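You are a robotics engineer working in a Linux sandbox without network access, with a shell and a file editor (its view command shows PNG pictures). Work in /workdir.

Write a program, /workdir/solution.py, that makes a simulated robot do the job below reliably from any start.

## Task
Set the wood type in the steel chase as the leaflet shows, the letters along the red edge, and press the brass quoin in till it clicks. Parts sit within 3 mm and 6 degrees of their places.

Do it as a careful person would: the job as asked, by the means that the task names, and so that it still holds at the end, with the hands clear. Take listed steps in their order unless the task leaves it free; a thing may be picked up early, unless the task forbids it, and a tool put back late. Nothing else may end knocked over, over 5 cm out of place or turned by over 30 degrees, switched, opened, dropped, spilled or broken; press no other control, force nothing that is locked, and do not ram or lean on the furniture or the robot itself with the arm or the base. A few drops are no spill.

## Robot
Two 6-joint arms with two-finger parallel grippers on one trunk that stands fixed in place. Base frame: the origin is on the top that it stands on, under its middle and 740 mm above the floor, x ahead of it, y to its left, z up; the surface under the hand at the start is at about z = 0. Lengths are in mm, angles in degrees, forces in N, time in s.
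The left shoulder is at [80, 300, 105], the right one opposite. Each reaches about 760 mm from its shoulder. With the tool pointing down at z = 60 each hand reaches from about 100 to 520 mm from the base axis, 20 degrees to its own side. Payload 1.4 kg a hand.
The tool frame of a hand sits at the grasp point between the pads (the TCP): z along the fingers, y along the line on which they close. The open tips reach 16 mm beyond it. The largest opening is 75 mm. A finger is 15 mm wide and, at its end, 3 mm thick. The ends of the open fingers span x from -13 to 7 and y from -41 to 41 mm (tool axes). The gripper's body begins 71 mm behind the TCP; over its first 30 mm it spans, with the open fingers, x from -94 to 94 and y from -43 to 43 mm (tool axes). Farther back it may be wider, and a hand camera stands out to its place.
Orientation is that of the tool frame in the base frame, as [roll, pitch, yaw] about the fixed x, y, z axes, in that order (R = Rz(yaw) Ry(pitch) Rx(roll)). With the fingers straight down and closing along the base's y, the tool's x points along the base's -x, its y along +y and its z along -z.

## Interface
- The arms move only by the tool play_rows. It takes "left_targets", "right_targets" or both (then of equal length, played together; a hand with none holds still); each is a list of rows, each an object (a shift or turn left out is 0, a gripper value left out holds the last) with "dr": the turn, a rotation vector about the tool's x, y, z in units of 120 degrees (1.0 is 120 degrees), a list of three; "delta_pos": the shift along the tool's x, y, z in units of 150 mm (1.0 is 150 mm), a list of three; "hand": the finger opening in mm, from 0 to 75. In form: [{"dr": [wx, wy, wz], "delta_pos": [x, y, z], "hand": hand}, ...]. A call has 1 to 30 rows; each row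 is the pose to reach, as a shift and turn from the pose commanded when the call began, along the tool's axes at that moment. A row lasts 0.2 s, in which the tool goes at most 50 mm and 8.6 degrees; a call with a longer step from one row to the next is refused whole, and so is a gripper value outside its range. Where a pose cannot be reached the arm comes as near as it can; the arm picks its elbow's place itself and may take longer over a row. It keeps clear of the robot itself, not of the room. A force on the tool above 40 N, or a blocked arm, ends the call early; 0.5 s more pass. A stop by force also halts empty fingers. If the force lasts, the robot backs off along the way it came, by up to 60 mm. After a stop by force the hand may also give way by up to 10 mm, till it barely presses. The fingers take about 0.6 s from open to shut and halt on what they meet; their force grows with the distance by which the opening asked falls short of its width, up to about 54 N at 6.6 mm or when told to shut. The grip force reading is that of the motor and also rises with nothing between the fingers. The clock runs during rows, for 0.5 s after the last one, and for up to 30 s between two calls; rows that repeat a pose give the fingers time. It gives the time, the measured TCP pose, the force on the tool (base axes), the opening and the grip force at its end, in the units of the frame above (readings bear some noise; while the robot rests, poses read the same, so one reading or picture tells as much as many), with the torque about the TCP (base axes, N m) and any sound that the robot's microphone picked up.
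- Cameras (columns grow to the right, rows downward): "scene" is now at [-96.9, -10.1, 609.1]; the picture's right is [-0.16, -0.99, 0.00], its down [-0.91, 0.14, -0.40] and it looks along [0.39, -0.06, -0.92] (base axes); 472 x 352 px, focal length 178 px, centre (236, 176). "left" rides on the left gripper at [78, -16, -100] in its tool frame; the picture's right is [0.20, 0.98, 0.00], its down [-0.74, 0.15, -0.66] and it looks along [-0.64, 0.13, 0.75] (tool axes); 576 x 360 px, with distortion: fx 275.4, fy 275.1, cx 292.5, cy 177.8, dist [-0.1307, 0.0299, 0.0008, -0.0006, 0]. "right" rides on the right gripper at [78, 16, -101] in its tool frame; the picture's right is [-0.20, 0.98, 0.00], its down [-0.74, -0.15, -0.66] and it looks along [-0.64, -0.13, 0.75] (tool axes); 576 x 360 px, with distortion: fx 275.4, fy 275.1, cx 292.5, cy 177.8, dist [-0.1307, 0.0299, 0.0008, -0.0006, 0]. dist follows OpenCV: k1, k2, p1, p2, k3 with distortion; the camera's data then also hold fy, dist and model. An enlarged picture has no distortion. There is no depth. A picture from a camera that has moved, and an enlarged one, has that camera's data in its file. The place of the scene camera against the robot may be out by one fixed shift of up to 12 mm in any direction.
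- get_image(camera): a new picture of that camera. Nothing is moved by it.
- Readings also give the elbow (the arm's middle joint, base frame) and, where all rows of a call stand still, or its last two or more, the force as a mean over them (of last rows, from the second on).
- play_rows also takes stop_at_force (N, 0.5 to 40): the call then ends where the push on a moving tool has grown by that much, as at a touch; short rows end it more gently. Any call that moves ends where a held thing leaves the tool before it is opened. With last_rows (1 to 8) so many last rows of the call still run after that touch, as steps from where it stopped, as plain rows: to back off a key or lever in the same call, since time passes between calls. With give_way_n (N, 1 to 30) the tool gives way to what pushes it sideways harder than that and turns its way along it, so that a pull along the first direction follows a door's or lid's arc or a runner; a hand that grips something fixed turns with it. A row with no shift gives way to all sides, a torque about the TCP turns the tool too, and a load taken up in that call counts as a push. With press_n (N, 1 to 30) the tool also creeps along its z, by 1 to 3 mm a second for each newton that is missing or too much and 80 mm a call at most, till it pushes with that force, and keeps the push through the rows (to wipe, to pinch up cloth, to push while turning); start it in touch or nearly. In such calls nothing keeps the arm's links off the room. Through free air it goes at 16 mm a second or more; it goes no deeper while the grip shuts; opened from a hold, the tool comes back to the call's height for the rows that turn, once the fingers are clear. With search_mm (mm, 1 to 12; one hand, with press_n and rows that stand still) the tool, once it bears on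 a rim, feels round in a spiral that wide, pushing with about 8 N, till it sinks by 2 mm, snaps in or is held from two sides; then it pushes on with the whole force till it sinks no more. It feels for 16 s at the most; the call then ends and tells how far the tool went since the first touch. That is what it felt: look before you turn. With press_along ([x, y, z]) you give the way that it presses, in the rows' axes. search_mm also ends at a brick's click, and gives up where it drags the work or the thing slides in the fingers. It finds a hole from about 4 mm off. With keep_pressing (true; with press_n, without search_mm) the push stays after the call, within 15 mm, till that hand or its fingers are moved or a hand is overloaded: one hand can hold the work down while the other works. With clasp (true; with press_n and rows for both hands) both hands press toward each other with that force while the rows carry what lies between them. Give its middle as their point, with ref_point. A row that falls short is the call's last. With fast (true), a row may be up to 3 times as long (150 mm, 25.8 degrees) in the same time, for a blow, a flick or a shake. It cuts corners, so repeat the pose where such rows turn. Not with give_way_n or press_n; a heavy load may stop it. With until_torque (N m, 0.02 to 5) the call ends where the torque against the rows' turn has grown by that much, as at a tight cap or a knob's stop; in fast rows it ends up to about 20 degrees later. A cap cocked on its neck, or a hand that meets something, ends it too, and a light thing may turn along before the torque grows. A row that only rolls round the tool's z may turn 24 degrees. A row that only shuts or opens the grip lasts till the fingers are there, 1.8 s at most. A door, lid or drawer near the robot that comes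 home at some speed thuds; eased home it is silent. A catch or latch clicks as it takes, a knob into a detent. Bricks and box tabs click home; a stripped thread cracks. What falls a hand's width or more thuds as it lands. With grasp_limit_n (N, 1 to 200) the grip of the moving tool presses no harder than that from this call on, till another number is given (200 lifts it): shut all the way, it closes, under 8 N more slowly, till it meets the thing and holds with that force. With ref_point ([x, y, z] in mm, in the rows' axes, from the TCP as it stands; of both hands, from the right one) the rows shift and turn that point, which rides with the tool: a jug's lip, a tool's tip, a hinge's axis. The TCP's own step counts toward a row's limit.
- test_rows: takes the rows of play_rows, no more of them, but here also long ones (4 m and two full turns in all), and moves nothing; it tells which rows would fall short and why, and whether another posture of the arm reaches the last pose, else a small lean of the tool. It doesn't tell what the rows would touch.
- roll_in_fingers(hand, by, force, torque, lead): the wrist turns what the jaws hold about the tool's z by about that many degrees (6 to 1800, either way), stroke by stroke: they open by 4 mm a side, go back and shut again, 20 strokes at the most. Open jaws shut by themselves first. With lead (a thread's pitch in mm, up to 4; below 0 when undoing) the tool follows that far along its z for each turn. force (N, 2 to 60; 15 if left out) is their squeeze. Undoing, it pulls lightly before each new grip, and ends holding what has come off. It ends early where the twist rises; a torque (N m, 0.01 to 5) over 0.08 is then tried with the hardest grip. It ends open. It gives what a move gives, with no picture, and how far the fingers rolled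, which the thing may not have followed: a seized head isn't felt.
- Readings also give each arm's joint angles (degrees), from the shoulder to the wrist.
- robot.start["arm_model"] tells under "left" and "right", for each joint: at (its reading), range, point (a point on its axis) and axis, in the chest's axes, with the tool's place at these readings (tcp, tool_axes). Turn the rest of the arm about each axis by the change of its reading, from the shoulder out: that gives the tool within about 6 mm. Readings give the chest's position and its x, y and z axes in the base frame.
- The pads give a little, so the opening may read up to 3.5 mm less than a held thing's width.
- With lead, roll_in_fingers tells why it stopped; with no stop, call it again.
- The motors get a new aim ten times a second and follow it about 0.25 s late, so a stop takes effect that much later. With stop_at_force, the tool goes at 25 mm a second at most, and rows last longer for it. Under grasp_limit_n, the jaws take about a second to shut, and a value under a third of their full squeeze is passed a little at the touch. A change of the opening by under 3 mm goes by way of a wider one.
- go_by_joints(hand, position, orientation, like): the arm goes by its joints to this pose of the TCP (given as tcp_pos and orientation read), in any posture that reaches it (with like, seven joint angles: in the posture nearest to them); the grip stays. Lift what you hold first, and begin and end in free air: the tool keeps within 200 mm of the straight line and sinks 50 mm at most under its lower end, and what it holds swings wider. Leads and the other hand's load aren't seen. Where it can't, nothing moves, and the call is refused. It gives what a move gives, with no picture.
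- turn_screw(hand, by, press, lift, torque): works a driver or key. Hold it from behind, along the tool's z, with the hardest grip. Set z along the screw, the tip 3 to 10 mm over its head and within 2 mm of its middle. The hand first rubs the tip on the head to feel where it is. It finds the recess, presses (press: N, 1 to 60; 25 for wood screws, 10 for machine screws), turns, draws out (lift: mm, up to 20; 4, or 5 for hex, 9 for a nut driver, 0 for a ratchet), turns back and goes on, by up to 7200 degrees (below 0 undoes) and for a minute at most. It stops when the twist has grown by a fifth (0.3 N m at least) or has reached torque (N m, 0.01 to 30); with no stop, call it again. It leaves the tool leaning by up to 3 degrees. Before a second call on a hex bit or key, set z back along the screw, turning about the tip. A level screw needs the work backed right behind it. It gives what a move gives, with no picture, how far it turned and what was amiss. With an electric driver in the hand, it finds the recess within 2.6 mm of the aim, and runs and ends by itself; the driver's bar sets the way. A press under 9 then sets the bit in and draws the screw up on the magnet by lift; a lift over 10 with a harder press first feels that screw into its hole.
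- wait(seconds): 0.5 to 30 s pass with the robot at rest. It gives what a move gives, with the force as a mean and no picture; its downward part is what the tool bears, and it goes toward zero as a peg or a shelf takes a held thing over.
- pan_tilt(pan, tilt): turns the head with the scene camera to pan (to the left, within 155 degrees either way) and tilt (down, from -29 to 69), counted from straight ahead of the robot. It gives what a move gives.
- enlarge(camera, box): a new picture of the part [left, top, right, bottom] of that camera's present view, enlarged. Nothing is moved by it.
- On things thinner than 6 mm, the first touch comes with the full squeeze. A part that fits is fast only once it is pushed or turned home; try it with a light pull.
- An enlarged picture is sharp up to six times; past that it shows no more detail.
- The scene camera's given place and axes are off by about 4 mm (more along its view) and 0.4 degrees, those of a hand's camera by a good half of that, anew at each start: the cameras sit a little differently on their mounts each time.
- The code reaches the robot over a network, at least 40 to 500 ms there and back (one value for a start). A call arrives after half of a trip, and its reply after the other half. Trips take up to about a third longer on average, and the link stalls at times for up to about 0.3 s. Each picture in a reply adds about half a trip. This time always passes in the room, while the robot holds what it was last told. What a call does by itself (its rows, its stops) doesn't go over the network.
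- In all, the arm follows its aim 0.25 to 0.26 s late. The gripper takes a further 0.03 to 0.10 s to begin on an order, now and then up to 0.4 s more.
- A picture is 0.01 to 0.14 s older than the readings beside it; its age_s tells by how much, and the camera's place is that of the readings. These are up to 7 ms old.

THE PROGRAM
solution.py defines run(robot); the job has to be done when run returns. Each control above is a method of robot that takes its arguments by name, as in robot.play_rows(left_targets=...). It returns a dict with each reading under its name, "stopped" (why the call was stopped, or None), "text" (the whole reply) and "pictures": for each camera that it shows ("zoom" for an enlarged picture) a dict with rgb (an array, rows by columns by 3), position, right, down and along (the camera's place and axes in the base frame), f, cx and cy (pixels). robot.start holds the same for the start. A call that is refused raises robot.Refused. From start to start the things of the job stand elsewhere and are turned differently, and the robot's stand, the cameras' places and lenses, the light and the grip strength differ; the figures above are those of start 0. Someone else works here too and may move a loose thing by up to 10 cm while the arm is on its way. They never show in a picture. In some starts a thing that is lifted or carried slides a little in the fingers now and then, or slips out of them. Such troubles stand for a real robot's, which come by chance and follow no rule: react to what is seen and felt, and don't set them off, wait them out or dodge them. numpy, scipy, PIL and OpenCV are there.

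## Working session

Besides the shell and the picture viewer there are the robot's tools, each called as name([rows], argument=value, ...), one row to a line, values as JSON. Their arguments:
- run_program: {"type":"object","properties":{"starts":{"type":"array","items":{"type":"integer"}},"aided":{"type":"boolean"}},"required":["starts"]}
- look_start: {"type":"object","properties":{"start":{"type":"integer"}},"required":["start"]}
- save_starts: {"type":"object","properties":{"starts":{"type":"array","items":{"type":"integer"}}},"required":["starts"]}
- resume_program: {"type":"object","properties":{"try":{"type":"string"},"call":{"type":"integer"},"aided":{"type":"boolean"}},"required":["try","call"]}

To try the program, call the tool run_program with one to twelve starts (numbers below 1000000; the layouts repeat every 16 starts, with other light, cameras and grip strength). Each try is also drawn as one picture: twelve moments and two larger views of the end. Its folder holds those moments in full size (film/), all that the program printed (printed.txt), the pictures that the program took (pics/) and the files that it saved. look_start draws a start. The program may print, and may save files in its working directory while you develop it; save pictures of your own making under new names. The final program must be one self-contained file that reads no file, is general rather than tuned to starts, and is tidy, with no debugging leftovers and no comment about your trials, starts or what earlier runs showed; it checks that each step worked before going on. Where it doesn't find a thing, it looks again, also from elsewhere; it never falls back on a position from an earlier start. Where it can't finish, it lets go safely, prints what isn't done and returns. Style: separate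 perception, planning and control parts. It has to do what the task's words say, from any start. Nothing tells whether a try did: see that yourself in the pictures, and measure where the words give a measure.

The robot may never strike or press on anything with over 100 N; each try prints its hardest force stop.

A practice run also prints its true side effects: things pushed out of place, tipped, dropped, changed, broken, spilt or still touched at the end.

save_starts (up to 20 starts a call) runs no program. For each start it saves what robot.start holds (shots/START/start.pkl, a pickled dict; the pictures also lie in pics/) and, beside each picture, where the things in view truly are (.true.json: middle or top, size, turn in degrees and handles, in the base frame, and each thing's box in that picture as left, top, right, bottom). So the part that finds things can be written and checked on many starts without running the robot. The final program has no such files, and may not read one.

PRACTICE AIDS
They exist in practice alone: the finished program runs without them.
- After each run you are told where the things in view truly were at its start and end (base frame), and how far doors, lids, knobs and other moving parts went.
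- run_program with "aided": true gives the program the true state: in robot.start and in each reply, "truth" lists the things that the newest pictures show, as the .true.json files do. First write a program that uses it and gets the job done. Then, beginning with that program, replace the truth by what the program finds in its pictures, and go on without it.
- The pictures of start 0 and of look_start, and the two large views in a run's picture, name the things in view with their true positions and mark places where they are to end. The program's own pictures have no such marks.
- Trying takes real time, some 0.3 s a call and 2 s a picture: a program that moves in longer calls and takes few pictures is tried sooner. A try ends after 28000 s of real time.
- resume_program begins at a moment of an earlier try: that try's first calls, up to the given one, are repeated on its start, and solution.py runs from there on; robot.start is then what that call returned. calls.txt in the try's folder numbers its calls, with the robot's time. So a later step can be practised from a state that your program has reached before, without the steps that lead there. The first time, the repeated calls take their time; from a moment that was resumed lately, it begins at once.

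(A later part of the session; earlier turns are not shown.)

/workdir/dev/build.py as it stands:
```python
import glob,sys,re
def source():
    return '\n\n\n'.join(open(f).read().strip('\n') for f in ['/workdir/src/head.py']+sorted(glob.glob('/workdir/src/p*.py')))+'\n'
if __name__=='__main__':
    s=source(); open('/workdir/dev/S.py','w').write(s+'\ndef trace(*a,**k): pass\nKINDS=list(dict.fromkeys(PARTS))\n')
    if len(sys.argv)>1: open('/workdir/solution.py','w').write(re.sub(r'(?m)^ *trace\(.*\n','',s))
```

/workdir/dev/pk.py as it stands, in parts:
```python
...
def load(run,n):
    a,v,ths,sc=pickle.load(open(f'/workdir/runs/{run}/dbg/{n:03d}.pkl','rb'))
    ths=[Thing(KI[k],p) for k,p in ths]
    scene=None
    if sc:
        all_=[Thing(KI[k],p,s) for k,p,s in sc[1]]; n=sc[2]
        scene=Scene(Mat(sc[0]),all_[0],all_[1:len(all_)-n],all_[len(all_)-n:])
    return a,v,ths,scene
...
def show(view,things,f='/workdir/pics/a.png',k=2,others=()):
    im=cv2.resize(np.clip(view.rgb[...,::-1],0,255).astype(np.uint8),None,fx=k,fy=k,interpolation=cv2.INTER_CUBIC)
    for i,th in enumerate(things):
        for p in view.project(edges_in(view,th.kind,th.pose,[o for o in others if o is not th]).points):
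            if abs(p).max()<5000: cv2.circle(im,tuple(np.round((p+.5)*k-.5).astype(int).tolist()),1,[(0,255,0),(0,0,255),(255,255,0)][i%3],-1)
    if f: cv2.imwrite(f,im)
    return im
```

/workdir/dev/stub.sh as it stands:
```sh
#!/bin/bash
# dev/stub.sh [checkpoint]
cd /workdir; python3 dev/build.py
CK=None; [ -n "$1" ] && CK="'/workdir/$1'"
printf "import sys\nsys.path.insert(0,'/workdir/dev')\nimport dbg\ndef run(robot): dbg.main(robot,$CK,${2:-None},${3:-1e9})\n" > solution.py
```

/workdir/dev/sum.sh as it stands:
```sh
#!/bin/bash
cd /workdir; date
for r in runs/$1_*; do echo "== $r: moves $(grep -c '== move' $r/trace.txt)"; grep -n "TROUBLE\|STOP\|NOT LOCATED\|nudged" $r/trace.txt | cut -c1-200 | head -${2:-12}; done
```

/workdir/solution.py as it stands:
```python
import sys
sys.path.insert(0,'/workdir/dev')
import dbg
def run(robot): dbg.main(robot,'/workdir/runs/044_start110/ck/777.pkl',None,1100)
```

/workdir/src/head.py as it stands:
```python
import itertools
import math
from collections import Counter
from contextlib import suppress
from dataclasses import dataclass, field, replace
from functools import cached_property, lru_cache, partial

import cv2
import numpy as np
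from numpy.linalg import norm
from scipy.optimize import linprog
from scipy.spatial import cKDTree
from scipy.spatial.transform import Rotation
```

```bash
cd /workdir && grep -v "settle\|look \|sync" runs/045_start110/trace.txt | cut -c1-170 | head -80
```

```text
[781] chase 0.63 [-0.1   0.03 -0.   -0.   -0.   -0.04] #1
[782] seed [ 210. -167.   20.] 0.93 quoin 0.79 [ 215. -213.   25.] 90 
[782] row #2
[782]    level/amiss 0.5 [ 0.  -0.3 -0.  -0.  -0.  -0. ] 0.3 [ 2.5 -0.6  4.5 -0.  -4.3 -0.1] 
[782]    in row strip 0.5 [ 0.  -0.3 -0.  -0.  -0.  -0. ] 
[782] step 11 quoin None 0 
[782] == move quoin [ 215. -213.   25.] right [283. -15.  66.] 23.7 lean 29 0 
[786] inspect quoin 0.67 [ 0.1 -0.1  0.1  0.  -0.2  0.1] #3
[786] rival quoin 0.68 [ 0.1 -0.1  0.1  0.  -0.2  0.1] #4
[793] gripped 19.6 20.0 50.0 
[798] fit_held 0.68 [ 1.1  0.1 -0. ] across -1.0 swing -0.0 
[798] held quoin 0.68 19.6 #5
[807] step 11 quoin None 0 
[807] == move quoin [283. -17.  66.] right [343. -15.  16.] 10.0 lean 52 0 
[811] inspect quoin 0.84 [ 7.3 -1.3  0.   0.  -0.  -5.6] #6
[811] rival quoin 0.88 [ 9.8 -1.5 -0.  -0.  -0.  -5.5] #7
[819] gripped 13.4 14.0 49.8 
[824]    swung 0.27 0.36 
[824] fit_held 0.27 [ 0.2 -0.2 -0. ] across -0.2 swing 0.0 
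[824] held quoin 0.27 13.4 #8
[833] step 11 quoin None 0 
[833] == move quoin [345. -17.  16.] right set 2.2 lean 0 0.0 
[837] inspect quoin 0.62 [-0.2 -0.2  0.   0.   0.   0. ] #9
[837] rival quoin 0.75 [-0.5  0.2 -0.  -0.   0.   0.1] #10
[843] gripped 13.4 14 50.4 
[847] chase 0.77 [ 0.06 -0.48 -0.    0.    0.    0.09] #11
[848] fit_held 0.62 [0.  0.2 0. ] across -0.0 swing -0.0 
[848] held quoin 0.62 13.4 #12
[854] down [ 0.7 -0.9  1.6  0.1 -0.8 -0. ] [-0.5  0.4  6.2] 
[858] chase 0.78 [ 0.04 -0.13 -0.    0.    0.    0.05] #13
[859] check quoin 0.74 [-0.  -1.2  2.5  0.  -0.1 -0.1] #14
[859] step 11 quoin 1.2 0 
[864] press 0 [-0.2 -0.2  1.1  0.1 -0.2  0.3] [0.2 0.1 2.4] 
[865] SOUND heard: snap 
[865] press 8 [-0.3  0.2 -0.2  0.  -0.1  0.2] [-0.5  1.4  9.4] 
[866] step 11 quoin -0.0 1 
```

```bash
cd /workdir && python3 dev/build.py x && cp solution.py keep/solution_045.py && python3 dev/lint.py && dev/stub.sh "" "(0.25,None)" && cat solution.py
```

```text
2755 lines; over 120: 24 over 130: 4 max 139
['    if np.trace(doubt) < 2.5 ** 2 and norm((view.eye - expected)[:2]) < 3.5:']
import sys
sys.path.insert(0,'/workdir/dev')
import dbg
def run(robot): dbg.main(robot,None,(0.25,None),1e9)
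```

run_program(starts=[116,117,118,119,120,121])

```text
start 116: the program ran to its end; ended at 1000 s after 723 calls; force stops 0; side effects: none; picture: runs/046_start116/film.png
truly, at the start (base frame, mm): letter y block middle [169.0, 238.0, 18.0], turned 28.0 degrees; letter k block middle [451.0, -35.0, 18.0], turned 105.0 degrees; letter o block middle [152.0, 106.0, 15.0], turned 80.0 degrees; letter p block middle [348.0, 303.0, 18.0], turned -113.0 degrees; letter s block middle [432.0, 96.0, 18.0], turned 1.0 degrees; bat block middle [318.0, -166.0, 18.0], turned -4.0 degrees; word block middle [419.0, 330.0, 18.0], turned -133.0 degrees; pumpkin block middle [171.0, -229.0, 18.0], turned 14.0 degrees; spacing strip middle [308.0, 493.0, 15.0], turned -110.0 degrees; spacing strip middle [366.0, 113.0, 15.0], turned -114.0 degrees; spring quoin middle [364.0, 452.0, 16.0], turned 94.0 degrees; type project board middle [315.0, 95.0, 3.0], turned -90.0 degrees; steel chase middle [265.0, 95.0, 12.0], turned -90.0 degrees; type leaflet middle [590.0, 86.0, 133.0], turned -92.0 degrees
truly, at the end (base frame, mm): letter y block middle [296.0, 144.0, 21.0], turned -90.0 degrees; letter k block middle [296.0, 122.0, 21.0], turned -90.0 degrees; letter o block middle [296.0, 101.0, 21.0], turned 90.0 degrees; letter o block middle [296.0, 80.0, 21.0], turned 90.0 degrees; letter p block middle [296.0, 61.0, 21.0], turned -90.0 degrees; letter s block middle [296.0, 43.0, 21.0], turned -90.0 degrees; bat block middle [259.0, 138.0, 21.0], turned -90.0 degrees; word block middle [259.0, 93.0, 21.0], turned -90.0 degrees; pumpkin block middle [259.0, 51.0, 21.0], turned -90.0 degrees; spacing strip middle [240.0, 96.0, 18.0], turned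 90.0 degrees; spacing strip middle [278.0, 95.0, 18.0], turned -90.0 degrees; spring quoin middle [228.0, 95.0, 19.0], turned -90.0 degrees; steel chase middle [265.0, 95.0, 12.0], turned -90.0 degrees; type project board middle [315.0, 95.0, 3.0], turned -90.0 degrees
Going on after this: the K slipped out of the right hand.
Going on after this: the S slipped out of the left hand.
Going on after this: the bat slipped out of the right hand.
Going on after this: the word slipped out of the left hand.
Going on after this: the word has shifted in the fingers.
Going on after this: the pumpkin slipped out of the left hand.
The forme is set, and the quoin has clicked.
calls 723 cpu 77 MB 569

start 117: the program ran to its end; ended at 1033 s after 853 calls; force stops 0; side effects: none; picture: runs/046_start117/film.png
truly, at the start (base frame, mm): letter y block middle [112.0, -131.0, 12.0], turned -46.0 degrees; letter k block middle [237.0, 217.0, 18.0], turned 174.0 degrees; letter o block middle [166.0, -131.0, 18.0], turned 21.0 degrees; letter o block middle [444.0, 172.0, 18.0], turned -73.0 degrees; letter p block middle [151.0, 146.0, 15.0], turned -82.0 degrees; letter s block middle [367.0, -291.0, 18.0], turned 7.0 degrees; bat block middle [291.0, -149.0, 18.0], turned -143.0 degrees; word block middle [430.0, 98.0, 18.0], turned 133.0 degrees; pumpkin block middle [197.0, -351.0, 18.0], turned -144.0 degrees; spacing strip middle [324.0, 345.0, 15.0], turned -121.0 degrees; spacing strip middle [408.0, 20.0, 15.0], turned -29.0 degrees; spring quoin middle [280.0, 99.0, 16.0], turned -172.0 degrees; type project board middle [315.0, -5.0, 3.0], turned -90.0 degrees; steel chase middle [265.0, -5.0, 12.0], turned -90.0 degrees; type leaflet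 middle [582.0, 1.0, 133.0], turned -90.0 degrees
truly, at the end (base frame, mm): letter y block middle [296.0, 44.0, 21.0], turned -90.0 degrees; letter k block middle [296.0, 22.0, 21.0], turned -90.0 degrees; letter o block middle [296.0, 1.0, 21.0], turned 90.0 degrees; letter o block middle [296.0, -19.0, 21.0], turned -90.0 degrees; letter p block middle [296.0, -38.0, 21.0], turned -90.0 degrees; letter s block middle [296.0, -56.0, 21.0], turned -90.0 degrees; bat block middle [259.0, 38.0, 21.0], turned -90.0 degrees; word block middle [259.0, -7.0, 21.0], turned -90.0 degrees; pumpkin block middle [259.0, -49.0, 21.0], turned -90.0 degrees; spacing strip middle [278.0, -5.0, 18.0], turned 90.0 degrees; spacing strip middle [240.0, -4.0, 18.0], turned -90.0 degrees; spring quoin middle [228.0, -5.0, 19.0], turned 90.0 degrees; steel chase middle [265.0, -5.0, 12.0], turned -90.0 degrees; type project board middle [315.0, -5.0, 3.0], turned -90.0 degrees
Going on after this: the Y slipped out of the left hand.
Going on after this: the K slipped out of the left hand.
Going on after this: the O slipped out of the left hand.
Going on after this: the strip slipped out of the left hand.
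Going on after this: the pumpkin slipped out of the right hand.
The forme is set, and the quoin has clicked.
calls 853 cpu 78 MB 531

start 118: the program ran to its end; ended at 1149 s after 949 calls; force stops 0; side effects: none; picture: runs/046_start118/film.png
truly, at the start (base frame, mm): letter k block middle [188.0, 2.0, 18.0], turned 90.0 degrees; letter o block middle [449.0, -88.0, 18.0], turned -151.0 degrees; letter p block middle [398.0, -215.0, 18.0], turned 9.0 degrees; letter s block middle [317.0, -423.0, 18.0], turned -96.0 degrees; bat block middle [402.0, -375.0, 18.0], turned 41.0 degrees; word block middle [307.0, 306.0, 16.0], turned 44.0 degrees; pumpkin block middle [157.0, -297.0, 16.0], turned -146.0 degrees; spacing strip middle [190.0, 154.0, 15.0], turned 179.0 degrees; spacing strip middle [376.0, -276.0, 15.0], turned -172.0 degrees; spring quoin middle [183.0, 234.0, 16.0], turned -15.0 degrees; type project board middle [315.0, -105.0, 3.0], turned -90.0 degrees; steel chase middle [265.0, -105.0, 12.0], turned -90.0 degrees; type leaflet middle [588.0, -92.0, 133.0], turned -88.0 degrees
truly, at the end (base frame, mm): letter y block middle [297.0, -56.0, 21.0], turned -90.0 degrees; letter k block middle [297.0, -78.0, 21.0], turned -90.0 degrees; letter o block middle [297.0, -119.0, 21.0], turned -90.0 degrees; letter o block middle [297.0, -99.0, 21.0], turned -90.0 degrees; letter p block middle [297.0, -139.0, 21.0], turned -90.0 degrees; letter s block middle [297.0, -157.0, 21.0], turned -90.0 degrees; bat block middle [260.0, -62.0, 21.0], turned -90.0 degrees; word block middle [260.0, -107.0, 21.0], turned -90.0 degrees; pumpkin block middle [260.0, -149.0, 21.0], turned -90.0 degrees; spacing strip middle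 [240.0, -105.0, 18.0], turned 90.0 degrees; spacing strip middle [279.0, -106.0, 18.0], turned -90.0 degrees; spring quoin middle [229.0, -105.0, 19.0], turned 90.0 degrees; steel chase middle [266.0, -105.0, 12.0], turned -90.0 degrees; type project board middle [315.0, -105.0, 3.0], turned -90.0 degrees; type leaflet middle [588.0, -92.0, 133.0], turned -88.0 degrees
Going on after this: the K slipped out of the right hand.
Going on after this: the strip slipped out of the right hand.
Going on after this: the bat slipped out of the right hand.
Going on after this: the quoin slipped out of the left hand.
Going on after this: the quoin slipped out of the left hand.
Going on after this: the left arm was stopped: stopped in row 1 (left hand): the held thing left the tool; the commanded pose is now the measured one.
The forme is set, and the quoin has clicked.
calls 949 cpu 131 MB 570

start 119: the program ran to its end; ended at 1055 s after 915 calls; force stops 0; side effects: none; picture: runs/046_start119/film.png
truly, at the start (base frame, mm): letter y block middle [169.0, 110.0, 18.0], turned 66.0 degrees; letter k block middle [385.0, 124.0, 18.0], turned 120.0 degrees; letter o block middle [402.0, 338.0, 18.0], turned 105.0 degrees; letter o block middle [327.0, 536.0, 18.0], turned -43.0 degrees; letter p block middle [359.0, 600.0, 17.0], turned -20.0 degrees; letter s block middle [68.0, -162.0, 12.0], turned -99.0 degrees; bat block middle [436.0, 63.0, 18.0], turned 137.0 degrees; word block middle [343.0, 361.0, 18.0], turned -64.0 degrees; pumpkin block middle [214.0, 92.0, 18.0], turned -90.0 degrees; spacing strip middle [444.0, 445.0, 15.0], turned -115.0 degrees; spacing strip middle [226.0, -169.0, 15.0], turned 31.0 degrees; spring quoin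 middle [379.0, 229.0, 16.0], turned 122.0 degrees; type project board middle [315.0, 195.0, 3.0], turned -90.0 degrees; type leaflet middle [591.0, 261.0, 133.0], turned -90.0 degrees; steel chase middle [265.0, 195.0, 12.0], turned -90.0 degrees
truly, at the end (base frame, mm): letter y block middle [296.0, 244.0, 21.0], turned -90.0 degrees; letter k block middle [296.0, 222.0, 21.0], turned -90.0 degrees; letter o block middle [296.0, 201.0, 21.0], turned 90.0 degrees; letter o block middle [296.0, 181.0, 21.0], turned -90.0 degrees; letter p block middle [296.0, 161.0, 21.0], turned -90.0 degrees; letter s block middle [296.0, 144.0, 21.0], turned -90.0 degrees; bat block middle [259.0, 238.0, 21.0], turned -90.0 degrees; word block middle [259.0, 193.0, 21.0], turned -90.0 degrees; pumpkin block middle [259.0, 150.0, 21.0], turned -90.0 degrees; spacing strip middle [240.0, 195.0, 18.0], turned -90.0 degrees; spacing strip middle [278.0, 196.0, 18.0], turned 90.0 degrees; spring quoin middle [228.0, 195.0, 19.0], turned 90.0 degrees; steel chase middle [265.0, 195.0, 12.0], turned -90.0 degrees; type project board middle [315.0, 195.0, 3.0], turned -90.0 degrees; type leaflet middle [591.0, 261.0, 133.0], turned -90.0 degrees
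Going on after this: the K slipped out of the left hand.
Going on after this: the strip slipped out of the left hand.
Going on after this: the bat slipped out of the left hand.
Going on after this: the pumpkin slipped out of the left hand.
The forme is set, and the quoin has clicked.
calls 915 cpu 88 MB 608

start 120: the program ran to its end; ended at 1092 s after 819 calls; force stops 0; side effects: none; picture: runs/046_start120/film.png
truly, at the start (base frame, mm): letter y block middle [283.0, 72.0, 18.0], turned -97.0 degrees; letter k block middle [191.0, 547.0, 18.0], turned -105.0 degrees; letter o block middle [440.0, 0.0, 18.0], turned 151.0 degrees; letter o block middle [177.0, 219.0, 18.0], turned 81.0 degrees; letter p block middle [377.0, 445.0, 18.0], turned -169.0 degrees; bat block middle [146.0, 43.0, 15.0], turned 171.0 degrees; word block middle [373.0, 506.0, 18.0], turned 85.0 degrees; pumpkin block middle [454.0, 56.0, 18.0], turned -145.0 degrees; spacing strip middle [441.0, 424.0, 15.0], turned -103.0 degrees; spacing strip middle [295.0, -136.0, 15.0], turned -19.0 degrees; spring quoin middle [373.0, 242.0, 16.0], turned -76.0 degrees; type project board middle [315.0, 195.0, 3.0], turned -90.0 degrees; type leaflet middle [592.0, 271.0, 133.0], turned -91.0 degrees; steel chase middle [265.0, 195.0, 12.0], turned -90.0 degrees
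truly, at the end (base frame, mm): letter y block middle [296.0, 244.0, 21.0], turned -90.0 degrees; letter k block middle [296.0, 222.0, 21.0], turned -90.0 degrees; letter o block middle [296.0, 181.0, 21.0], turned 90.0 degrees; letter o block middle [296.0, 201.0, 21.0], turned 90.0 degrees; letter p block middle [296.0, 162.0, 21.0], turned -90.0 degrees; letter s block middle [296.0, 144.0, 21.0], turned -90.0 degrees; bat block middle [259.0, 238.0, 21.0], turned -90.0 degrees; word block middle [259.0, 193.0, 21.0], turned -90.0 degrees; pumpkin block middle [259.0, 151.0, 21.0], turned -90.0 degrees; spacing strip middle [278.0, 196.0, 18.0], turned 90.0 degrees; spacing strip middle [240.0, 195.0, 18.0], turned -90.0 degrees; spring quoin middle [228.0, 195.0, 19.0], turned -90.0 degrees; steel chase middle [265.0, 195.0, 12.0], turned -90.0 degrees; type project board middle [315.0, 195.0, 3.0], turned -90.0 degrees; type leaflet middle [592.0, 271.0, 133.0], turned -91.0 degrees
Going on after this: the O slipped out of the right hand.
Going on after this: the P slipped out of the left hand.
Going on after this: the S slipped out of the left hand.
Going on after this: the pumpkin slipped out of the left hand.
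The forme is set, and the quoin has clicked.
calls 819 cpu 70 MB 609

start 121: the program ran to its end; ended at 1464 s after 1090 calls; force stops 0; side effects: none; picture: runs/046_start121/film.png
truly, at the start (base frame, mm): letter k block middle [386.0, 108.0, 18.0], turned 18.0 degrees; letter o block middle [228.0, -309.0, 18.0], turned -12.0 degrees; letter o block middle [232.0, 210.0, 18.0], turned 151.0 degrees; letter p block middle [321.0, 319.0, 18.0], turned -96.0 degrees; letter s block middle [143.0, -231.0, 9.0], turned -142.0 degrees; bat block middle [393.0, -335.0, 18.0], turned -171.0 degrees; word block middle [217.0, 355.0, 16.0], turned 34.0 degrees; pumpkin block middle [416.0, -163.0, 18.0], turned 106.0 degrees; spacing strip middle [314.0, 208.0, 15.0], turned -36.0 degrees; spacing strip middle [269.0, -216.0, 15.0], turned -154.0 degrees; spring quoin middle [134.0, 203.0, 14.0], turned -3.0 degrees; type project board middle [315.0, -55.0, 3.0], turned -90.0 degrees; steel chase middle [265.0, -55.0, 12.0], turned -90.0 degrees; type leaflet middle [590.0, -54.0, 133.0], turned -92.0 degrees
truly, at the end (base frame, mm): letter y block middle [297.0, -6.0, 21.0], turned -90.0 degrees; letter k block middle [297.0, -28.0, 21.0], turned -90.0 degrees; letter o block middle [297.0, -49.0, 21.0], turned 90.0 degrees; letter o block middle [297.0, -69.0, 21.0], turned 90.0 degrees; letter p block middle [297.0, -89.0, 21.0], turned -90.0 degrees; letter s block middle [297.0, -107.0, 21.0], turned -90.0 degrees; bat block middle [260.0, -12.0, 21.0], turned -90.0 degrees; word block middle [260.0, -57.0, 21.0], turned -90.0 degrees; pumpkin block middle [260.0, -99.0, 21.0], turned -90.0 degrees; spacing strip middle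 [236.0, -55.0, 13.0], turned -90.0 degrees; spacing strip middle [279.0, -55.0, 18.0], turned -90.0 degrees; spring quoin middle [134.0, 203.0, 14.0], turned -3.0 degrees; steel chase middle [266.0, -55.0, 12.0], turned -90.0 degrees; type project board middle [315.0, -55.0, 3.0], turned -90.0 degrees
Going on after this: the O slipped out of the right hand.
Going on after this: no hand can take hold of the strip.
Going on after this: no hand can take hold of the strip.
Going on after this: no hand can take hold of the strip.
Going on after this: no hand can take hold of the strip.
Going on after this: no hand can take hold of the strip.
Going on after this: no hand can take hold of the strip.
Going on after this: no hand can take hold of the strip.
Going on after this: no hand can take hold of the strip.
Going on after this: no hand can take hold of the strip.
Going on after this: no hand can take hold of the strip.
Going on after this: no hand can take hold of the strip.
Going on after this: no hand can take hold of the strip.
Going on after this: no hand can take hold of the strip.
Going on after this: no hand can take hold of the strip.
Going on after this: no hand can take hold of the strip.
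Going on after this: no hand can take hold of the strip.
Going on after this: no hand can take hold of the strip.
Going on after this: no hand can take hold of the strip.
Going on after this: no hand can take hold of the strip.
Going on after this: no hand can take hold of the strip.
Going on after this: no hand can take hold of the strip.
Going on after this: no hand can take hold of the strip.
Going on after this: no hand can take hold of the strip.
Going on after this: no hand can take hold of the strip.
Not done. Not set: strip, quoin
calls 1090 cpu 140 MB 531
```

```bash
cd /workdir && dev/sum.sh 046 25
```

```text
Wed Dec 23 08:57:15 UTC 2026
== runs/046_start116: moves 26
75:[153] TROUBLE the K slipped out of the right hand 
176:[284] TROUBLE the S slipped out of the left hand 
256:[379] TROUBLE the bat slipped out of the right hand 
318:[480] TROUBLE the word slipped out of the left hand 
345:[503] TROUBLE the word has shifted in the fingers 
401:[592] TROUBLE the pumpkin slipped out of the left hand 
== runs/046_start117: moves 29
50:[111] TROUBLE the Y slipped out of the left hand 
110:[223] TROUBLE the K slipped out of the left hand 
198:[356] TROUBLE the O slipped out of the left hand 
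317:[533] TROUBLE the strip slipped out of the left hand 
424:[694] TROUBLE the pumpkin slipped out of the right hand 
== runs/046_start118: moves 33
99:[251] TROUBLE the K slipped out of the right hand 
302:[477] TROUBLE the strip slipped out of the right hand 
343:[514] look left NOT LOCATED 
397:[599] TROUBLE the bat slipped out of the right hand 
563:[840] TROUBLE the quoin slipped out of the left hand 
576:[855] TROUBLE the quoin slipped out of the left hand 
577:[856] STOP stopped in row 1 (left hand): the held thing left the tool; the commanded pose is now the measured one [] 0.1 [219. 213.  76.] 
579:[857] TROUBLE the left arm was stopped: stopped in row 1 (left hand): the held thing left the tool; the commanded pose is now the measured one 
== runs/046_start119: moves 31
78:[194] TROUBLE the K slipped out of the left hand 
196:[396] look left NOT LOCATED 
263:[467] TROUBLE the strip slipped out of the left hand 
334:[554] TROUBLE the bat slipped out of the left hand 
414:[667] TROUBLE the pumpkin slipped out of the left hand 
== runs/046_start120: moves 24
125:[315] TROUBLE the O slipped out of the right hand 
158:[366] TROUBLE the P slipped out of the left hand 
205:[430] TROUBLE the S slipped out of the left hand 
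384:[665] TROUBLE the pumpkin slipped out of the left hand 
== runs/046_start121: moves 30
115:[217] TROUBLE the O slipped out of the right hand 
562:[888] TROUBLE no hand can take hold of the strip 
568:[894] TROUBLE no hand can take hold of the strip 
574:[900] TROUBLE no hand can take hold of the strip 
580:[908] TROUBLE no hand can take hold of the strip 
586:[916] TROUBLE no hand can take hold of the strip 
592:[924] TROUBLE no hand can take hold of the strip 
598:[932] TROUBLE no hand can take hold of the strip 
604:[940] TROUBLE no hand can take hold of the strip 
610:[948] TROUBLE no hand can take hold of the strip 
616:[956] TROUBLE no hand can take hold of the strip 
622:[964] TROUBLE no hand can take hold of the strip 
628:[972] TROUBLE no hand can take hold of the strip 
634:[980] TROUBLE no hand can take hold of the strip 
640:[988] TROUBLE no hand can take hold of the strip 
646:[996] TROUBLE no hand can take hold of the strip 
652:[1004] TROUBLE no hand can take hold of the strip 
672:[1029] TROUBLE no hand can take hold of the strip 
678:[1035] TROUBLE no hand can take hold of the strip 
684:[1041] TROUBLE no hand can take hold of the strip 
690:[1049] TROUBLE no hand can take hold of the strip 
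696:[1057] TROUBLE no hand can take hold of the strip 
702:[1065] TROUBLE no hand can take hold of the strip 
708:[1073] TROUBLE no hand can take hold of the strip 
714:[1081] TROUBLE no hand can take hold of the strip 
```

```bash
cd /workdir; sed -n 515,570p runs/046_start121/trace.txt | cut -c1-170
```

```text
[835] check pumpkin 0.88 [-0.3  0.1  0.   0.1  0.  -0.2] #119
[835] step 9 pumpkin -0.1 1 
[838] look right (array([-0.2,  0. ,  0.2]), True) 
[838] chase 0.75 [-0.14  0.42  0.    0.   -0.   -0.04] #120
[839] row #121
[839]    flat/raised 0.82 0.87 [ 1.1  0.5 -0.4  0.9 -1.5  0.6] 
[839]    in row bat 0.82 [ 0.1 -0.3  0.   0.   0.   0.1] 
[839]    flat/raised 0.74 0.8 [ 1.3 -0.6 -0.8 -1.4 -1.5 -0.7] 
[839]    in row word 0.74 [ 0.1 -0.1 -0.   0.1 -0.  -0.4] 
[839]    flat/raised 0.83 0.86 [ 0.8 -0.  -0.5  0.4 -1.1  0.1] 
[839]    in row pumpkin 0.83 [ 0.5  0.2 -0.   0.1  0.   0.2] 
[839] step 10 strip None 0 
[839] == move strip [309. 208.  15.] left set 3.4 lean 0 0.0 
[844] look left (array([ 0.2, -0.1, -0.5]), True) 
[845] inspect strip 0.63 [ 0.2 -0.1  0.  -0.   0.  -0.1] #122
[845] rival strip 0.72 [ 0.3 -0.2  0.  -0.  -0.  -0.1] #123
[848]    settle 1 [-1.  -0.6  0.2  0.1  0.4 -0.1] 
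[850]    settle 1 [-0.2 -0.4 -0.5 -0.  -0.  -0.4] 
[851] gripped 7.1 8 54.9 
[855] look left (array([-0.3, -0.6, -0.2]), True) 
[855] chase 0.73 [-0.03  0.52 -0.   -0.    0.    0.06] #124
[856] fit_held 0.72 [-0.  -0.2  0. ] across 0.0 swing -0.0 
[856] held strip 0.72 7.1 #125
[858]    settle 1 [-0.5  0.2 -1.3  0.3 -0.2 -0.3] 
[859]    settle 0 [ 0.1 -0.8  0.5  0.1 -0.2  0.2] 
[860] down [ 1.1 -5.2  1.2  0.1 -1.3  0.1] [-0.8 -0.7  2.5] 
[864] look left (array([-0.3, -0.4, -0.1]), True) 
[864] chase 0.73 [ 0.22 -0.71 -0.   -0.    0.   -0.2 ] #126
[865] check strip 0.46 [-0.  -9.1 -0.  -0.  -0.   0. ] #127
[865] step 10 strip 9.1 0 
[868] look left (array([-0. , -0.2,  0.2]), True) 
[869]    settle 0 [ 0.7  0.2  1.6 -0.2  0.   0.2] 
[874]    settle 3 [-0.2 -0.7  4.9 -0.1 -0.2 -0.1] 
[875] pushed [-2.4  0.3  3.7 -0.1  1.2  0. ] [-0.8  0.7  0.4] 
[877] look left (array([ 0.8,  0.9, -0.1]), True) 
[877] chase 0.77 [ 0.02  0.29 -0.    0.    0.    0.21] #128
[878] check strip 0.44 [-0.  -1.9 -0.   0.   0.   0.7] #129
[878] step 10 strip 1.9 1 
[881] look left (array([-0.8, -0.1,  0.1]), True) 
[881] chase 0.79 [ 0.36  0.15 -0.    0.   -0.   -0.12] #130
[882] row #131
[882]    level/amiss 0.13 [-0.  -0.9 -0.   0.   0.   0.1] 0.53 [-0.2  3.7  4.  90.  -0.  -0. ] 
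[882]    in row strip 0.53 [-0.2  3.7  4.  90.  -0.  -0. ] 
[882] step 10 strip None 1 
[887] look left (array([-0.3, -0.3, -0.1]), True) 
[888] seed [221. -18.  20.] 0.66 strip 0.61 [230. -54.  13.] 90 
[888] scan [230. -54.   6.] 1 [] #132
[888] TROUBLE no hand can take hold of the strip 
[889] step 10 strip None 1 
[892] sync True 
[893] look left (array([0.3, 0.2, 0.1]), True) 
[894] seed [221. -25.  20.] 0.65 strip 0.64 [230. -55.  13.] 90 
[894] scan [230. -54.   6.] 1 [] #133
[894] TROUBLE no hand can take hold of the strip 
[895] step 10 strip None 1 
[898] sync True 
```

```bash
cd /workdir && cat > /tmp/t4.py <<'E'
import sys; sys.path.insert(0,'/workdir/dev')
from pk import *
ims=[]
for n in (125,127,129,131):
    a,v,ths,sc=load('046_start121',n)
    im=show(v,ths[-1:] if n!=131 else [],f=None,k=1.3); ims.append(im)
cv2.imwrite('/workdir/pics/a.png',np.vstack([np.hstack(ims[:2]),np.hstack(ims[2:])]))
E
python3 /tmp/t4.py; grep -h -A8 "step 10 strip None" runs/04[1-6]_*/trace.txt >/dev/null; for r in runs/04[1-46]_*; do awk -v r=${r: -8} '/step 10 strip/{f=1} /step 11/{f=0} f&&/\] down|check strip|pushed/{sub(/^\[[0-9]+\] /,""); sub(/#.*/,""); s=s" | "$0} END{print r,substr(s,1,330)}' $r/trace.txt | sed 's/  */ /g'; done
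```

```text
_start92 | down [-2.3 -9.2 -0.4 -0.4 -0.1 0.1] [0.6 1.7 5.7] | check strip 0.73 [-0. -9. -0. 0.1 -0. -0.2] | pushed [-0.6 1.5 -0.6 0.1 0.5 0.5] [-0.8 -0.3 -0.6] | check strip 0.77 [-0. -0.2 0. -0. 0. -0.2] 
_start93 | down [ 0.6 -8.2 -1.3 -0.2 -0.6 -0. ] [-0.4 1. 4.5] | check strip 0.69 [-0. -9.1 -0. 0.1 -0. -0.9] | pushed [-1.1 -0.1 -1.8 -0.3 0.5 0.2] [-1.6 -1.1 -0.6] | check strip 0.76 [-0. -0.2 0. -0. -0.1 -0.1] 
_start94 | down [-0. -9.1 -0.2 0. -0.6 0.1] [0.4 0.4 7.7] | check strip 0.71 [-0. -8.2 -0. 0.1 -0.1 -0.4] | pushed [-0.5 0.2 0.1 -0.4 0.6 -0.1] [-2. -0.7 0.8] | check strip 0.74 [-0. 0. -0. 0. -0. -0.1] 
_start95 | down [ 0.5 -6.9 0.2 0.3 -0.7 0.4] [ 0.3 -0.4 3.1] | check strip 0.7 [ 0. -7.2 0. 0.1 0. 0.8] | pushed [ 0.3 -1.5 0.4 -0.1 0.3 0.1] [-1. 1.2 -1.1] | check strip 0.7 [ 0. 0.1 0. 0.1 -0. -0.1] 
_start96 | down [-0.6 -9.1 -1.2 -0. -0.7 -0. ] [-0.1 1.6 6.4] | check strip 0.75 [ -0. -10.6 -0. 0.1 -0. 0.4] | pushed [-1.3 2.6 -1.3 0.3 0.8 0.2] [-0.4 -0.2 -0.4] | check strip 0.72 [ 0. -2. -0. 0.1 0. 0.6] | pushed [ 0.8 1.1 0.2 -0.2 -0.2 -0.2] [-0.1 -0.1 0. ] | check strip 0.56 [-0. -0.7 -0. 0. -0. 
_start97 | down [-0.7 -8.7 -0.7 -0.1 -0.5 -0. ] [0.1 0.5 7. ] | check strip 0.79 [-0. -8.4 0. 0.1 -0. -0.7] | pushed [-0.9 1. -0.7 0.2 0.6 0.2] [-2.6 0.4 0.1] | check strip 0.77 [ 0. -0.2 0. -0. -0. -0.1] 
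start100 | down [-0.6 -8.4 -1.3 0.1 -0.4 -0.4] [ 0.2 -0.1 3.4] | check strip 0.57 [ 0. -9.2 0. 0. 0. -0.4] | pushed [ 1.3 -2.7 0.6 -0.3 0.1 -0.3] [-0.7 0.3 0.9] | check strip 0.53 [-0. 2. 0. -0. -0. 0.1] 
start101 | down [ 0.9 -7.3 0.3 0.5 -0.6 0.3] [ 1.2 -1.7 2.8] | check strip 0.63 [ 0. -8.3 0. 0.1 0. 0.8] | pushed [ 0.5 -1.6 0.5 0. -0.1 -0.3] [-0.7 2.1 -0.4] | check strip 0.65 [ 0. 0. 0. 0.1 -0. 0.1] 
start102 | down [-1.3 -8.8 0.4 -0.1 -0.5 0.4] [-1.2 0.7 2.6] | check strip 0.69 [ -0. -10.2 -0. 0.1 -0. 0.5] | pushed [ 1.1 1.6 -2.2 0.4 0.8 0.2] [-1.1 -0.8 -0.4] | check strip 0.6 [ 0. -0.5 -0. -0. -0. 0.4] 
start103 | down [-0.3 -8.1 0.1 0.3 -0.5 -0. ] [ 0.4 -2.6 5.7] | check strip 0.65 [-0. -8.4 0. -0. -0. 0.1] | pushed [ 0.8 -0.4 -0.3 0.5 0.5 0.2] [-1.4 1.1 0. ] | check strip 0.7 [-0. 0.2 0. 0.1 -0. -0.1] 
_start98 | down [-1.1 -8.2 -1.1 -0.2 -0.5 -0. ] [-0.1 1. 5.8] | check strip 0.72 [-0. -9.2 -0. 0.1 -0.1 -0.1] | pushed [ 0.9 1.6 1.6 0.3 -0. 0.1] [-1.5 -2.9 0.4] | check strip 0.74 [ 0. -0.1 0. 0. -0. -0.1] 
_start99 | down [-0.5 -8.1 -0.9 0.2 -0.4 -0.2] [-0.5 0.2 2.9] | check strip 0.55 [ 0. -7.5 0. -0. 0. 0. ] | pushed [ 0.3 -1.5 -0.7 -0. 0.3 -0.3] [ 0. 0.5 -0.2] | check strip 0.63 [ 0. 0.2 -0. 0.1 0. -0. ] 
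start104 | down [ 0.8 -6.9 0.1 0.1 -0.6 0.2] [ 0. -1.7 5. ] | check strip 0.76 [-0. -7.9 -0. 0.1 -0. 0.5] | pushed [ 1.5 0.4 -0.8 0.4 0.4 0.3] [-1.1 1.1 -0.3] | check strip 0.67 [-0. 0.2 0. 0. 0. -0.1] 
start105 | down [ 0.9 -8.3 0.6 0. -0.8 0.1] [-0.2 -0.7 2.3] | check strip 0.65 [ 0. -8.5 0. 0. 0. 0.4] | pushed [-0.1 0.2 1.5 -0.1 0. 0.2] [ 0. 1.2 -0.2] | check strip 0.56 [ 0. -0.7 0. 0.1 -0. 0.3] 
start106 | down [-0.7 -8. -0.5 -0.1 -0.1 0.3] [0.5 0.7 7.3] | check strip 0.74 [ 0. -8.4 -0. 0.1 0. -0. ] | pushed [ 0.5 1.2 -0.3 -0.3 0.6 0.3] [-0.6 0.8 -0.6] | check strip 0.77 [-0. -0.1 0. 0. -0.1 0. ] 
start107 | down [-0.9 -8.7 -0.3 0.1 -0.6 0.2] [0.3 0.1 5.6] | check strip 0.77 [-0. -9.9 -0. 0.1 -0. 0. ] | pushed [ 1. 0.5 -1.5 0.1 0.2 0.1] [-1.3 -1.1 0.1] | check strip 0.76 [-0. -0.1 -0. 0. -0.1 0.1] 
start108 | down [-2. -6.7 -0.8 0.1 0. -0.2] [0.6 1.3 4.6] | check strip 0.8 [-0. -7.4 0. 0.1 -0. -0.9] | pushed [-0.4 2.6 -0.4 0.2 0.2 0.4] [-1.3 -0.8 -0.1] | check strip 0.77 [-0. -0.1 -0. 0.1 -0. 0.1] 
start109 | down [ 1.5 -8.7 -0.8 0. -1.4 0.2] [0.5 0.9 6.6] | check strip 0.79 [-0. -8.7 -0. 0.1 -0.1 -0.3] | pushed [-0.4 2.5 -0. 0.1 -0.2 0.1] [-1.4 -0.8 0.5] | check strip 0.82 [-0. -0.2 0. -0. -0. -0.1] 
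start110 | down [ 0.4 -9.8 -0.2 -0.3 -0.9 0.2] [-0.1 1. 6.5] | check strip 0.74 [-0. -9.3 0. 0.1 -0.1 0.3] | pushed [-0.3 0.2 -2. -0.3 0.4 0.1] [-1.6 -0.1 -0.5] | check strip 0.74 [-0. -0.1 -0. 0. -0.1 -0.1] 
start111 | down [ 0.5 -6.9 -0.3 0.1 -0.9 0.1] [ 0.4 -2.4 3.3] | check strip 0.64 [-0. -7.5 0. 0.1 -0. 0.1] | pushed [ 0.6 0.1 -0.9 0.3 -0.1 -0. ] [-0.8 2. 0.4] | check strip 0.61 [ 0. 0.2 0. 0.1 -0. 0.2] 
start112 | down [-1.5 -7.9 -0.6 0.2 -0.1 -0.1] [0.3 1.1 6.1] | check strip 0.71 [ 0. -9.6 -0. 0.1 0. -0.4] | pushed [ 0.8 1.1 -0.4 0.3 0.5 -0. ] [-1.4 -0.4 -0.6] | check strip 0.6 [-0. -1.2 -0. 0.1 -0. -0.3] 
start113 | down [-1.4 -8.6 -0.5 0.1 -0.4 0.2] [-0.3 -0.2 4.4] | check strip 0.78 [-0. -8.8 0. 0.1 -0. 0.3] | pushed [ 0.6 -1.3 -0.9 -0.2 0.6 -0.2] [-1.8 -0.6 -1.1] | check strip 0.73 [-0. -0. 0. 0.1 -0. -0. ] 
start114 | down [ 0.9 -6.4 0. 0.1 -0.8 0.2] [ 0.5 -1.5 3.4] | check strip 0.55 [ 0. -7.2 0. 0.1 0. 0.6] | pushed [ 0.6 -0.7 -0.7 0.3 -0. -0.1] [-0.7 0.9 -0.8] | check strip 0.6 [ 0. -0.1 0. -0. -0. -0.2] 
start115 | down [ 0.7 -8.9 -0.3 0.2 -0.6 -0.2] [-0.2 0.1 1.8] | check strip 0.68 [-0. -9. -0. 0.1 -0. 0.2] | pushed [ 0.2 -0.6 1. -0.1 0.1 0.1] [-1.3 1.1 -0.3] | check strip 0.72 [0. 0.2 0. 0.1 0. 0.1] 
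start116 | down [-0.7 -6.9 -1.5 -0. -0.6 0.1] [-0.3 -1.1 3.7] | check strip 0.6 [-0. -6.7 0. 0. -0. 0.4] | pushed [ 0.3 0. -1.1 0.4 0.1 -0.3] [-0.6 0.8 0. ] | check strip 0.65 [-0. 0.1 -0. 0. 0. -0.1] 
start117 | down [ 0.7 -7.1 0.5 -0.2 -1. -0. ] [ 0.3 -0.2 2.8] | check strip 0.69 [ 0. -7.5 0. 0.1 0. 0.3] | pushed [ 0.3 1.3 -1.6 0.2 -0.1 0.2] [-1.6 2.4 0.2] | check strip 0.72 [-0. 0.2 -0. 0.1 0. 0.1] 
start118 | down [ 1.1 -9.2 -0.8 0.1 -0.8 -0. ] [-0.2 1. 6.6] | check strip 0.69 [-0. -7.7 0. 0.1 -0.1 0.2] | pushed [-1. -0.1 -1.1 0.2 0.7 -0.1] [-1.5 -0.5 -0.1] | check strip 0.7 [-0. 0.1 -0. 0.1 -0. -0.2] 
start119 | down [ 0.6 -7.8 -0.1 -0.2 -0.6 -0. ] [ 0.2 -1.2 4.4] | check strip 0.73 [-0. -8.7 -0. 0.1 -0. 0. ] | pushed [ 0.5 0.4 -1.2 0.3 0.2 -0. ] [-0.9 0.6 0. ] | check strip 0.75 [-0. 0.1 0. 0. -0. 0. ] 
start120 | down [-0.5 -7.3 -0.9 0.1 -0.5 0.1] [ 0.1 -1. 3.7] | check strip 0.73 [ 0. -7.8 0. 0.1 0. 0.6] | pushed [ 0.7 1.3 -1.8 0.2 0.6 -0.1] [-1.7 0. -0.2] | check strip 0.7 [-0. 0.2 -0. 0.1 0. -0.1] 
start121 | down [ 1.1 -5.2 1.2 0.1 -1.3 0.1] [-0.8 -0.7 2.5] | check strip 0.46 [-0. -9.1 -0. -0. -0. 0. ] | pushed [-2.4 0.3 3.7 -0.1 1.2 0. ] [-0.8 0.7 0.4] | check strip 0.44 [-0. -1.9 -0. 0. 0. 0.7] | pushed [-7.4 -1.1 2.9 -0.2 1.2 -0.4] [-3.7 0.6 2.7] | check strip 0.47 [-0. -1.8 0. -0. -0. -0. ]
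```

View /workdir/pics/a.png

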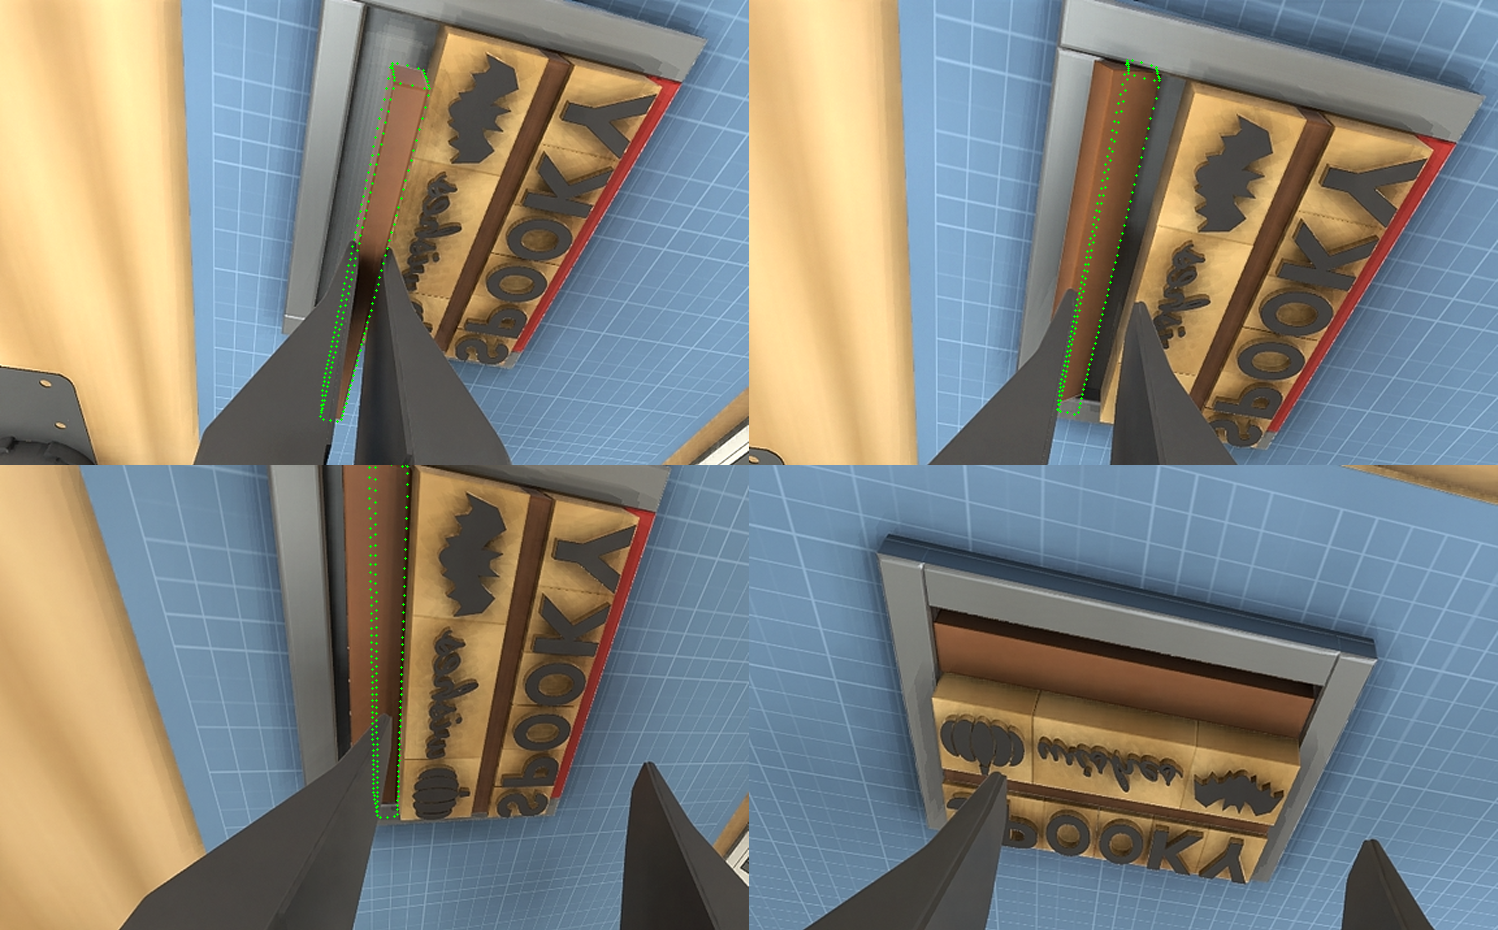

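```bash
cd /workdir && sed -n 857,866p runs/046_start121/calls.txt | cut -c1-420; ls runs/046_start121; sed -n 80,120p dev/dbg.py
```

```text
857 1080.5 s play_rows
858 1081.6 s play_rows
859 1083.5 s play_rows
860 1087.3 s play_rows
861 1088.2 s play_rows
862 1089.6 s play_rows
863 1090.8 s play_rows
864 1091.0 s get_image
865 1091.3 s enlarge
866 1091.8 s test_rows
calls.txt
ck
dbg
film
film.png
pics
printed.txt
solution.py
trace.txt
    if drop: drops(*(tuple(drop)+(False,))[:3],int(abs(robot.start['left_tcp_pos'][0]*10+robot.start['right_tcp_pos'][2]*1000)))
    robot=Count(robot); t0=time.process_time()
    try:
        if ck:
            job=U(open(ck,'rb')).load(); robot.n=int(os.path.basename(ck)[:-4]); upgrade(job)
            sync=S.Arm.sync; cnt=[0]
            def skip(self):
                cnt[0]+=1
                if cnt[0]>2: sync(self)
            S.Job.take_stock=lambda s:None
            S.Arm.sync=skip; job.run()
        else: S.run(robot)
    except Limit: print('limit')
    except Exception: print(traceback.format_exc()[-1500:]); trace(traceback.format_exc())
    import resource; print('calls',robot.n,'cpu',round(time.process_time()-t0),'MB',resource.getrusage(0).ru_maxrss//1024)
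```

```bash
cd /workdir && cat > solution.py <<'E'
import cv2, numpy as np
def shot(robot, name):
    p = robot.enlarge(camera="left", box=[150, 40, 470, 240])["pictures"]["zoom"]
    cv2.imwrite(name + ".png", np.asarray(p["rgb"])[..., ::-1])
def tell(r):
    print({k: r[k] for k in r if k.startswith("left") and "elbow" not in k})
def run(robot):
    tell(robot.start); shot(robot, "a")
E
```

```text
(no output)
```

resume_program(try="046_start121", call=860)

```text
start 121: the program ran to its end; ended at 1088 s after 1 calls; force stops 0; side effects: ty strip0 is still touched; picture: runs/047_start121/film.png
truly, at the start (base frame, mm): letter k block middle [386.0, 108.0, 18.0], turned 18.0 degrees; letter o block middle [228.0, -309.0, 18.0], turned -12.0 degrees; letter o block middle [232.0, 210.0, 18.0], turned 151.0 degrees; letter p block middle [321.0, 319.0, 18.0], turned -96.0 degrees; letter s block middle [143.0, -231.0, 9.0], turned -142.0 degrees; bat block middle [393.0, -335.0, 18.0], turned -171.0 degrees; word block middle [217.0, 355.0, 16.0], turned 34.0 degrees; pumpkin block middle [416.0, -163.0, 18.0], turned 106.0 degrees; spacing strip middle [314.0, 208.0, 15.0], turned -36.0 degrees; spacing strip middle [269.0, -216.0, 15.0], turned -154.0 degrees; spring quoin middle [134.0, 203.0, 14.0], turned -3.0 degrees; type project board middle [315.0, -55.0, 3.0], turned -90.0 degrees; steel chase middle [265.0, -55.0, 12.0], turned -90.0 degrees; type leaflet middle [590.0, -54.0, 133.0], turned -92.0 degrees
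truly, at the end (base frame, mm): letter y block middle [296.0, -6.0, 21.0], turned -90.0 degrees; letter k block middle [296.0, -28.0, 21.0], turned -90.0 degrees; letter o block middle [296.0, -49.0, 21.0], turned 90.0 degrees; letter o block middle [296.0, -69.0, 21.0], turned 90.0 degrees; letter p block middle [296.0, -89.0, 21.0], turned -90.0 degrees; letter s block middle [296.0, -107.0, 21.0], turned -90.0 degrees; bat block middle [259.0, -12.0, 21.0], turned -90.0 degrees; word block middle [259.0, -57.0, 21.0], turned -90.0 degrees; pumpkin block middle [259.0, -99.0, 21.0], turned -90.0 degrees; spacing strip middle [236.0, -54.0, 19.0], turned -90.0 degrees; spacing strip middle [278.0, -55.0, 18.0], turned -90.0 degrees; spring quoin middle [134.0, 203.0, 14.0], turned -3.0 degrees; steel chase middle [266.0, -55.0, 12.0], turned -90.0 degrees; type project board middle [315.0, -55.0, 3.0], turned -90.0 degrees; type leaflet middle [590.0, -54.0, 133.0], turned -92.0 degrees
{'left_tcp_pos': [248.1, -29.0, 44.3], 'left_orientation': [-179.4, -3.1, 90.0], 'left_ft_force': [-0.8, -0.3, 3.4], 'left_moment': [0.08, -0.03, 0.0], 'left_opening': 6.8, 'left_gripper_force': 55.3, 'left_joint angles': [63.6, 37.4, 0.0, 73.9, 71.8, 90.9, -26.3], "left joints allow a turn about the tool's z of": [90.0, -150.0]}
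```

resume_program(try="046_start121", call=862)

```text
start 121: the program ran to its end; ended at 1090 s after 1 calls; force stops 0; side effects: ty strip0 is still touched; picture: runs/048_start121/film.png
truly, at the start (base frame, mm): letter k block middle [386.0, 108.0, 18.0], turned 18.0 degrees; letter o block middle [228.0, -309.0, 18.0], turned -12.0 degrees; letter o block middle [232.0, 210.0, 18.0], turned 151.0 degrees; letter p block middle [321.0, 319.0, 18.0], turned -96.0 degrees; letter s block middle [143.0, -231.0, 9.0], turned -142.0 degrees; bat block middle [393.0, -335.0, 18.0], turned -171.0 degrees; word block middle [217.0, 355.0, 16.0], turned 34.0 degrees; pumpkin block middle [416.0, -163.0, 18.0], turned 106.0 degrees; spacing strip middle [314.0, 208.0, 15.0], turned -36.0 degrees; spacing strip middle [269.0, -216.0, 15.0], turned -154.0 degrees; spring quoin middle [134.0, 203.0, 14.0], turned -3.0 degrees; type project board middle [315.0, -55.0, 3.0], turned -90.0 degrees; steel chase middle [265.0, -55.0, 12.0], turned -90.0 degrees; type leaflet middle [590.0, -54.0, 133.0], turned -92.0 degrees
truly, at the end (base frame, mm): letter y block middle [297.0, -6.0, 21.0], turned -90.0 degrees; letter k block middle [297.0, -28.0, 21.0], turned -90.0 degrees; letter o block middle [297.0, -49.0, 21.0], turned 90.0 degrees; letter o block middle [297.0, -69.0, 21.0], turned 90.0 degrees; letter p block middle [297.0, -89.0, 21.0], turned -90.0 degrees; letter s block middle [297.0, -107.0, 21.0], turned -90.0 degrees; bat block middle [260.0, -12.0, 21.0], turned -90.0 degrees; word block middle [260.0, -57.0, 21.0], turned -90.0 degrees; pumpkin block middle [260.0, -99.0, 21.0], turned -90.0 degrees; spacing strip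 middle [231.0, -54.0, 18.0], turned -90.0 degrees; spacing strip middle [279.0, -55.0, 18.0], turned -90.0 degrees; spring quoin middle [134.0, 203.0, 14.0], turned -3.0 degrees; steel chase middle [266.0, -55.0, 12.0], turned -90.0 degrees; type project board middle [315.0, -55.0, 3.0], turned -90.0 degrees; type leaflet middle [590.0, -54.0, 133.0], turned -92.0 degrees
{'left_tcp_pos': [245.6, -28.0, 45.0], 'left_orientation': [-178.6, -3.3, 90.1], 'left_ft_force': [-0.8, 0.2, 0.3], 'left_mean force': [-1.08, 0.76, -0.08], 'left_moment': [-0.01, 0.04, 0.02], 'left_opening': 15.1, 'left_gripper_force': 0.0, 'left_joint angles': [63.6, 37.4, 0.0, 73.7, 72.4, 90.2, -26.3], "left joints allow a turn about the tool's z of": [90.0, -150.0]}
```

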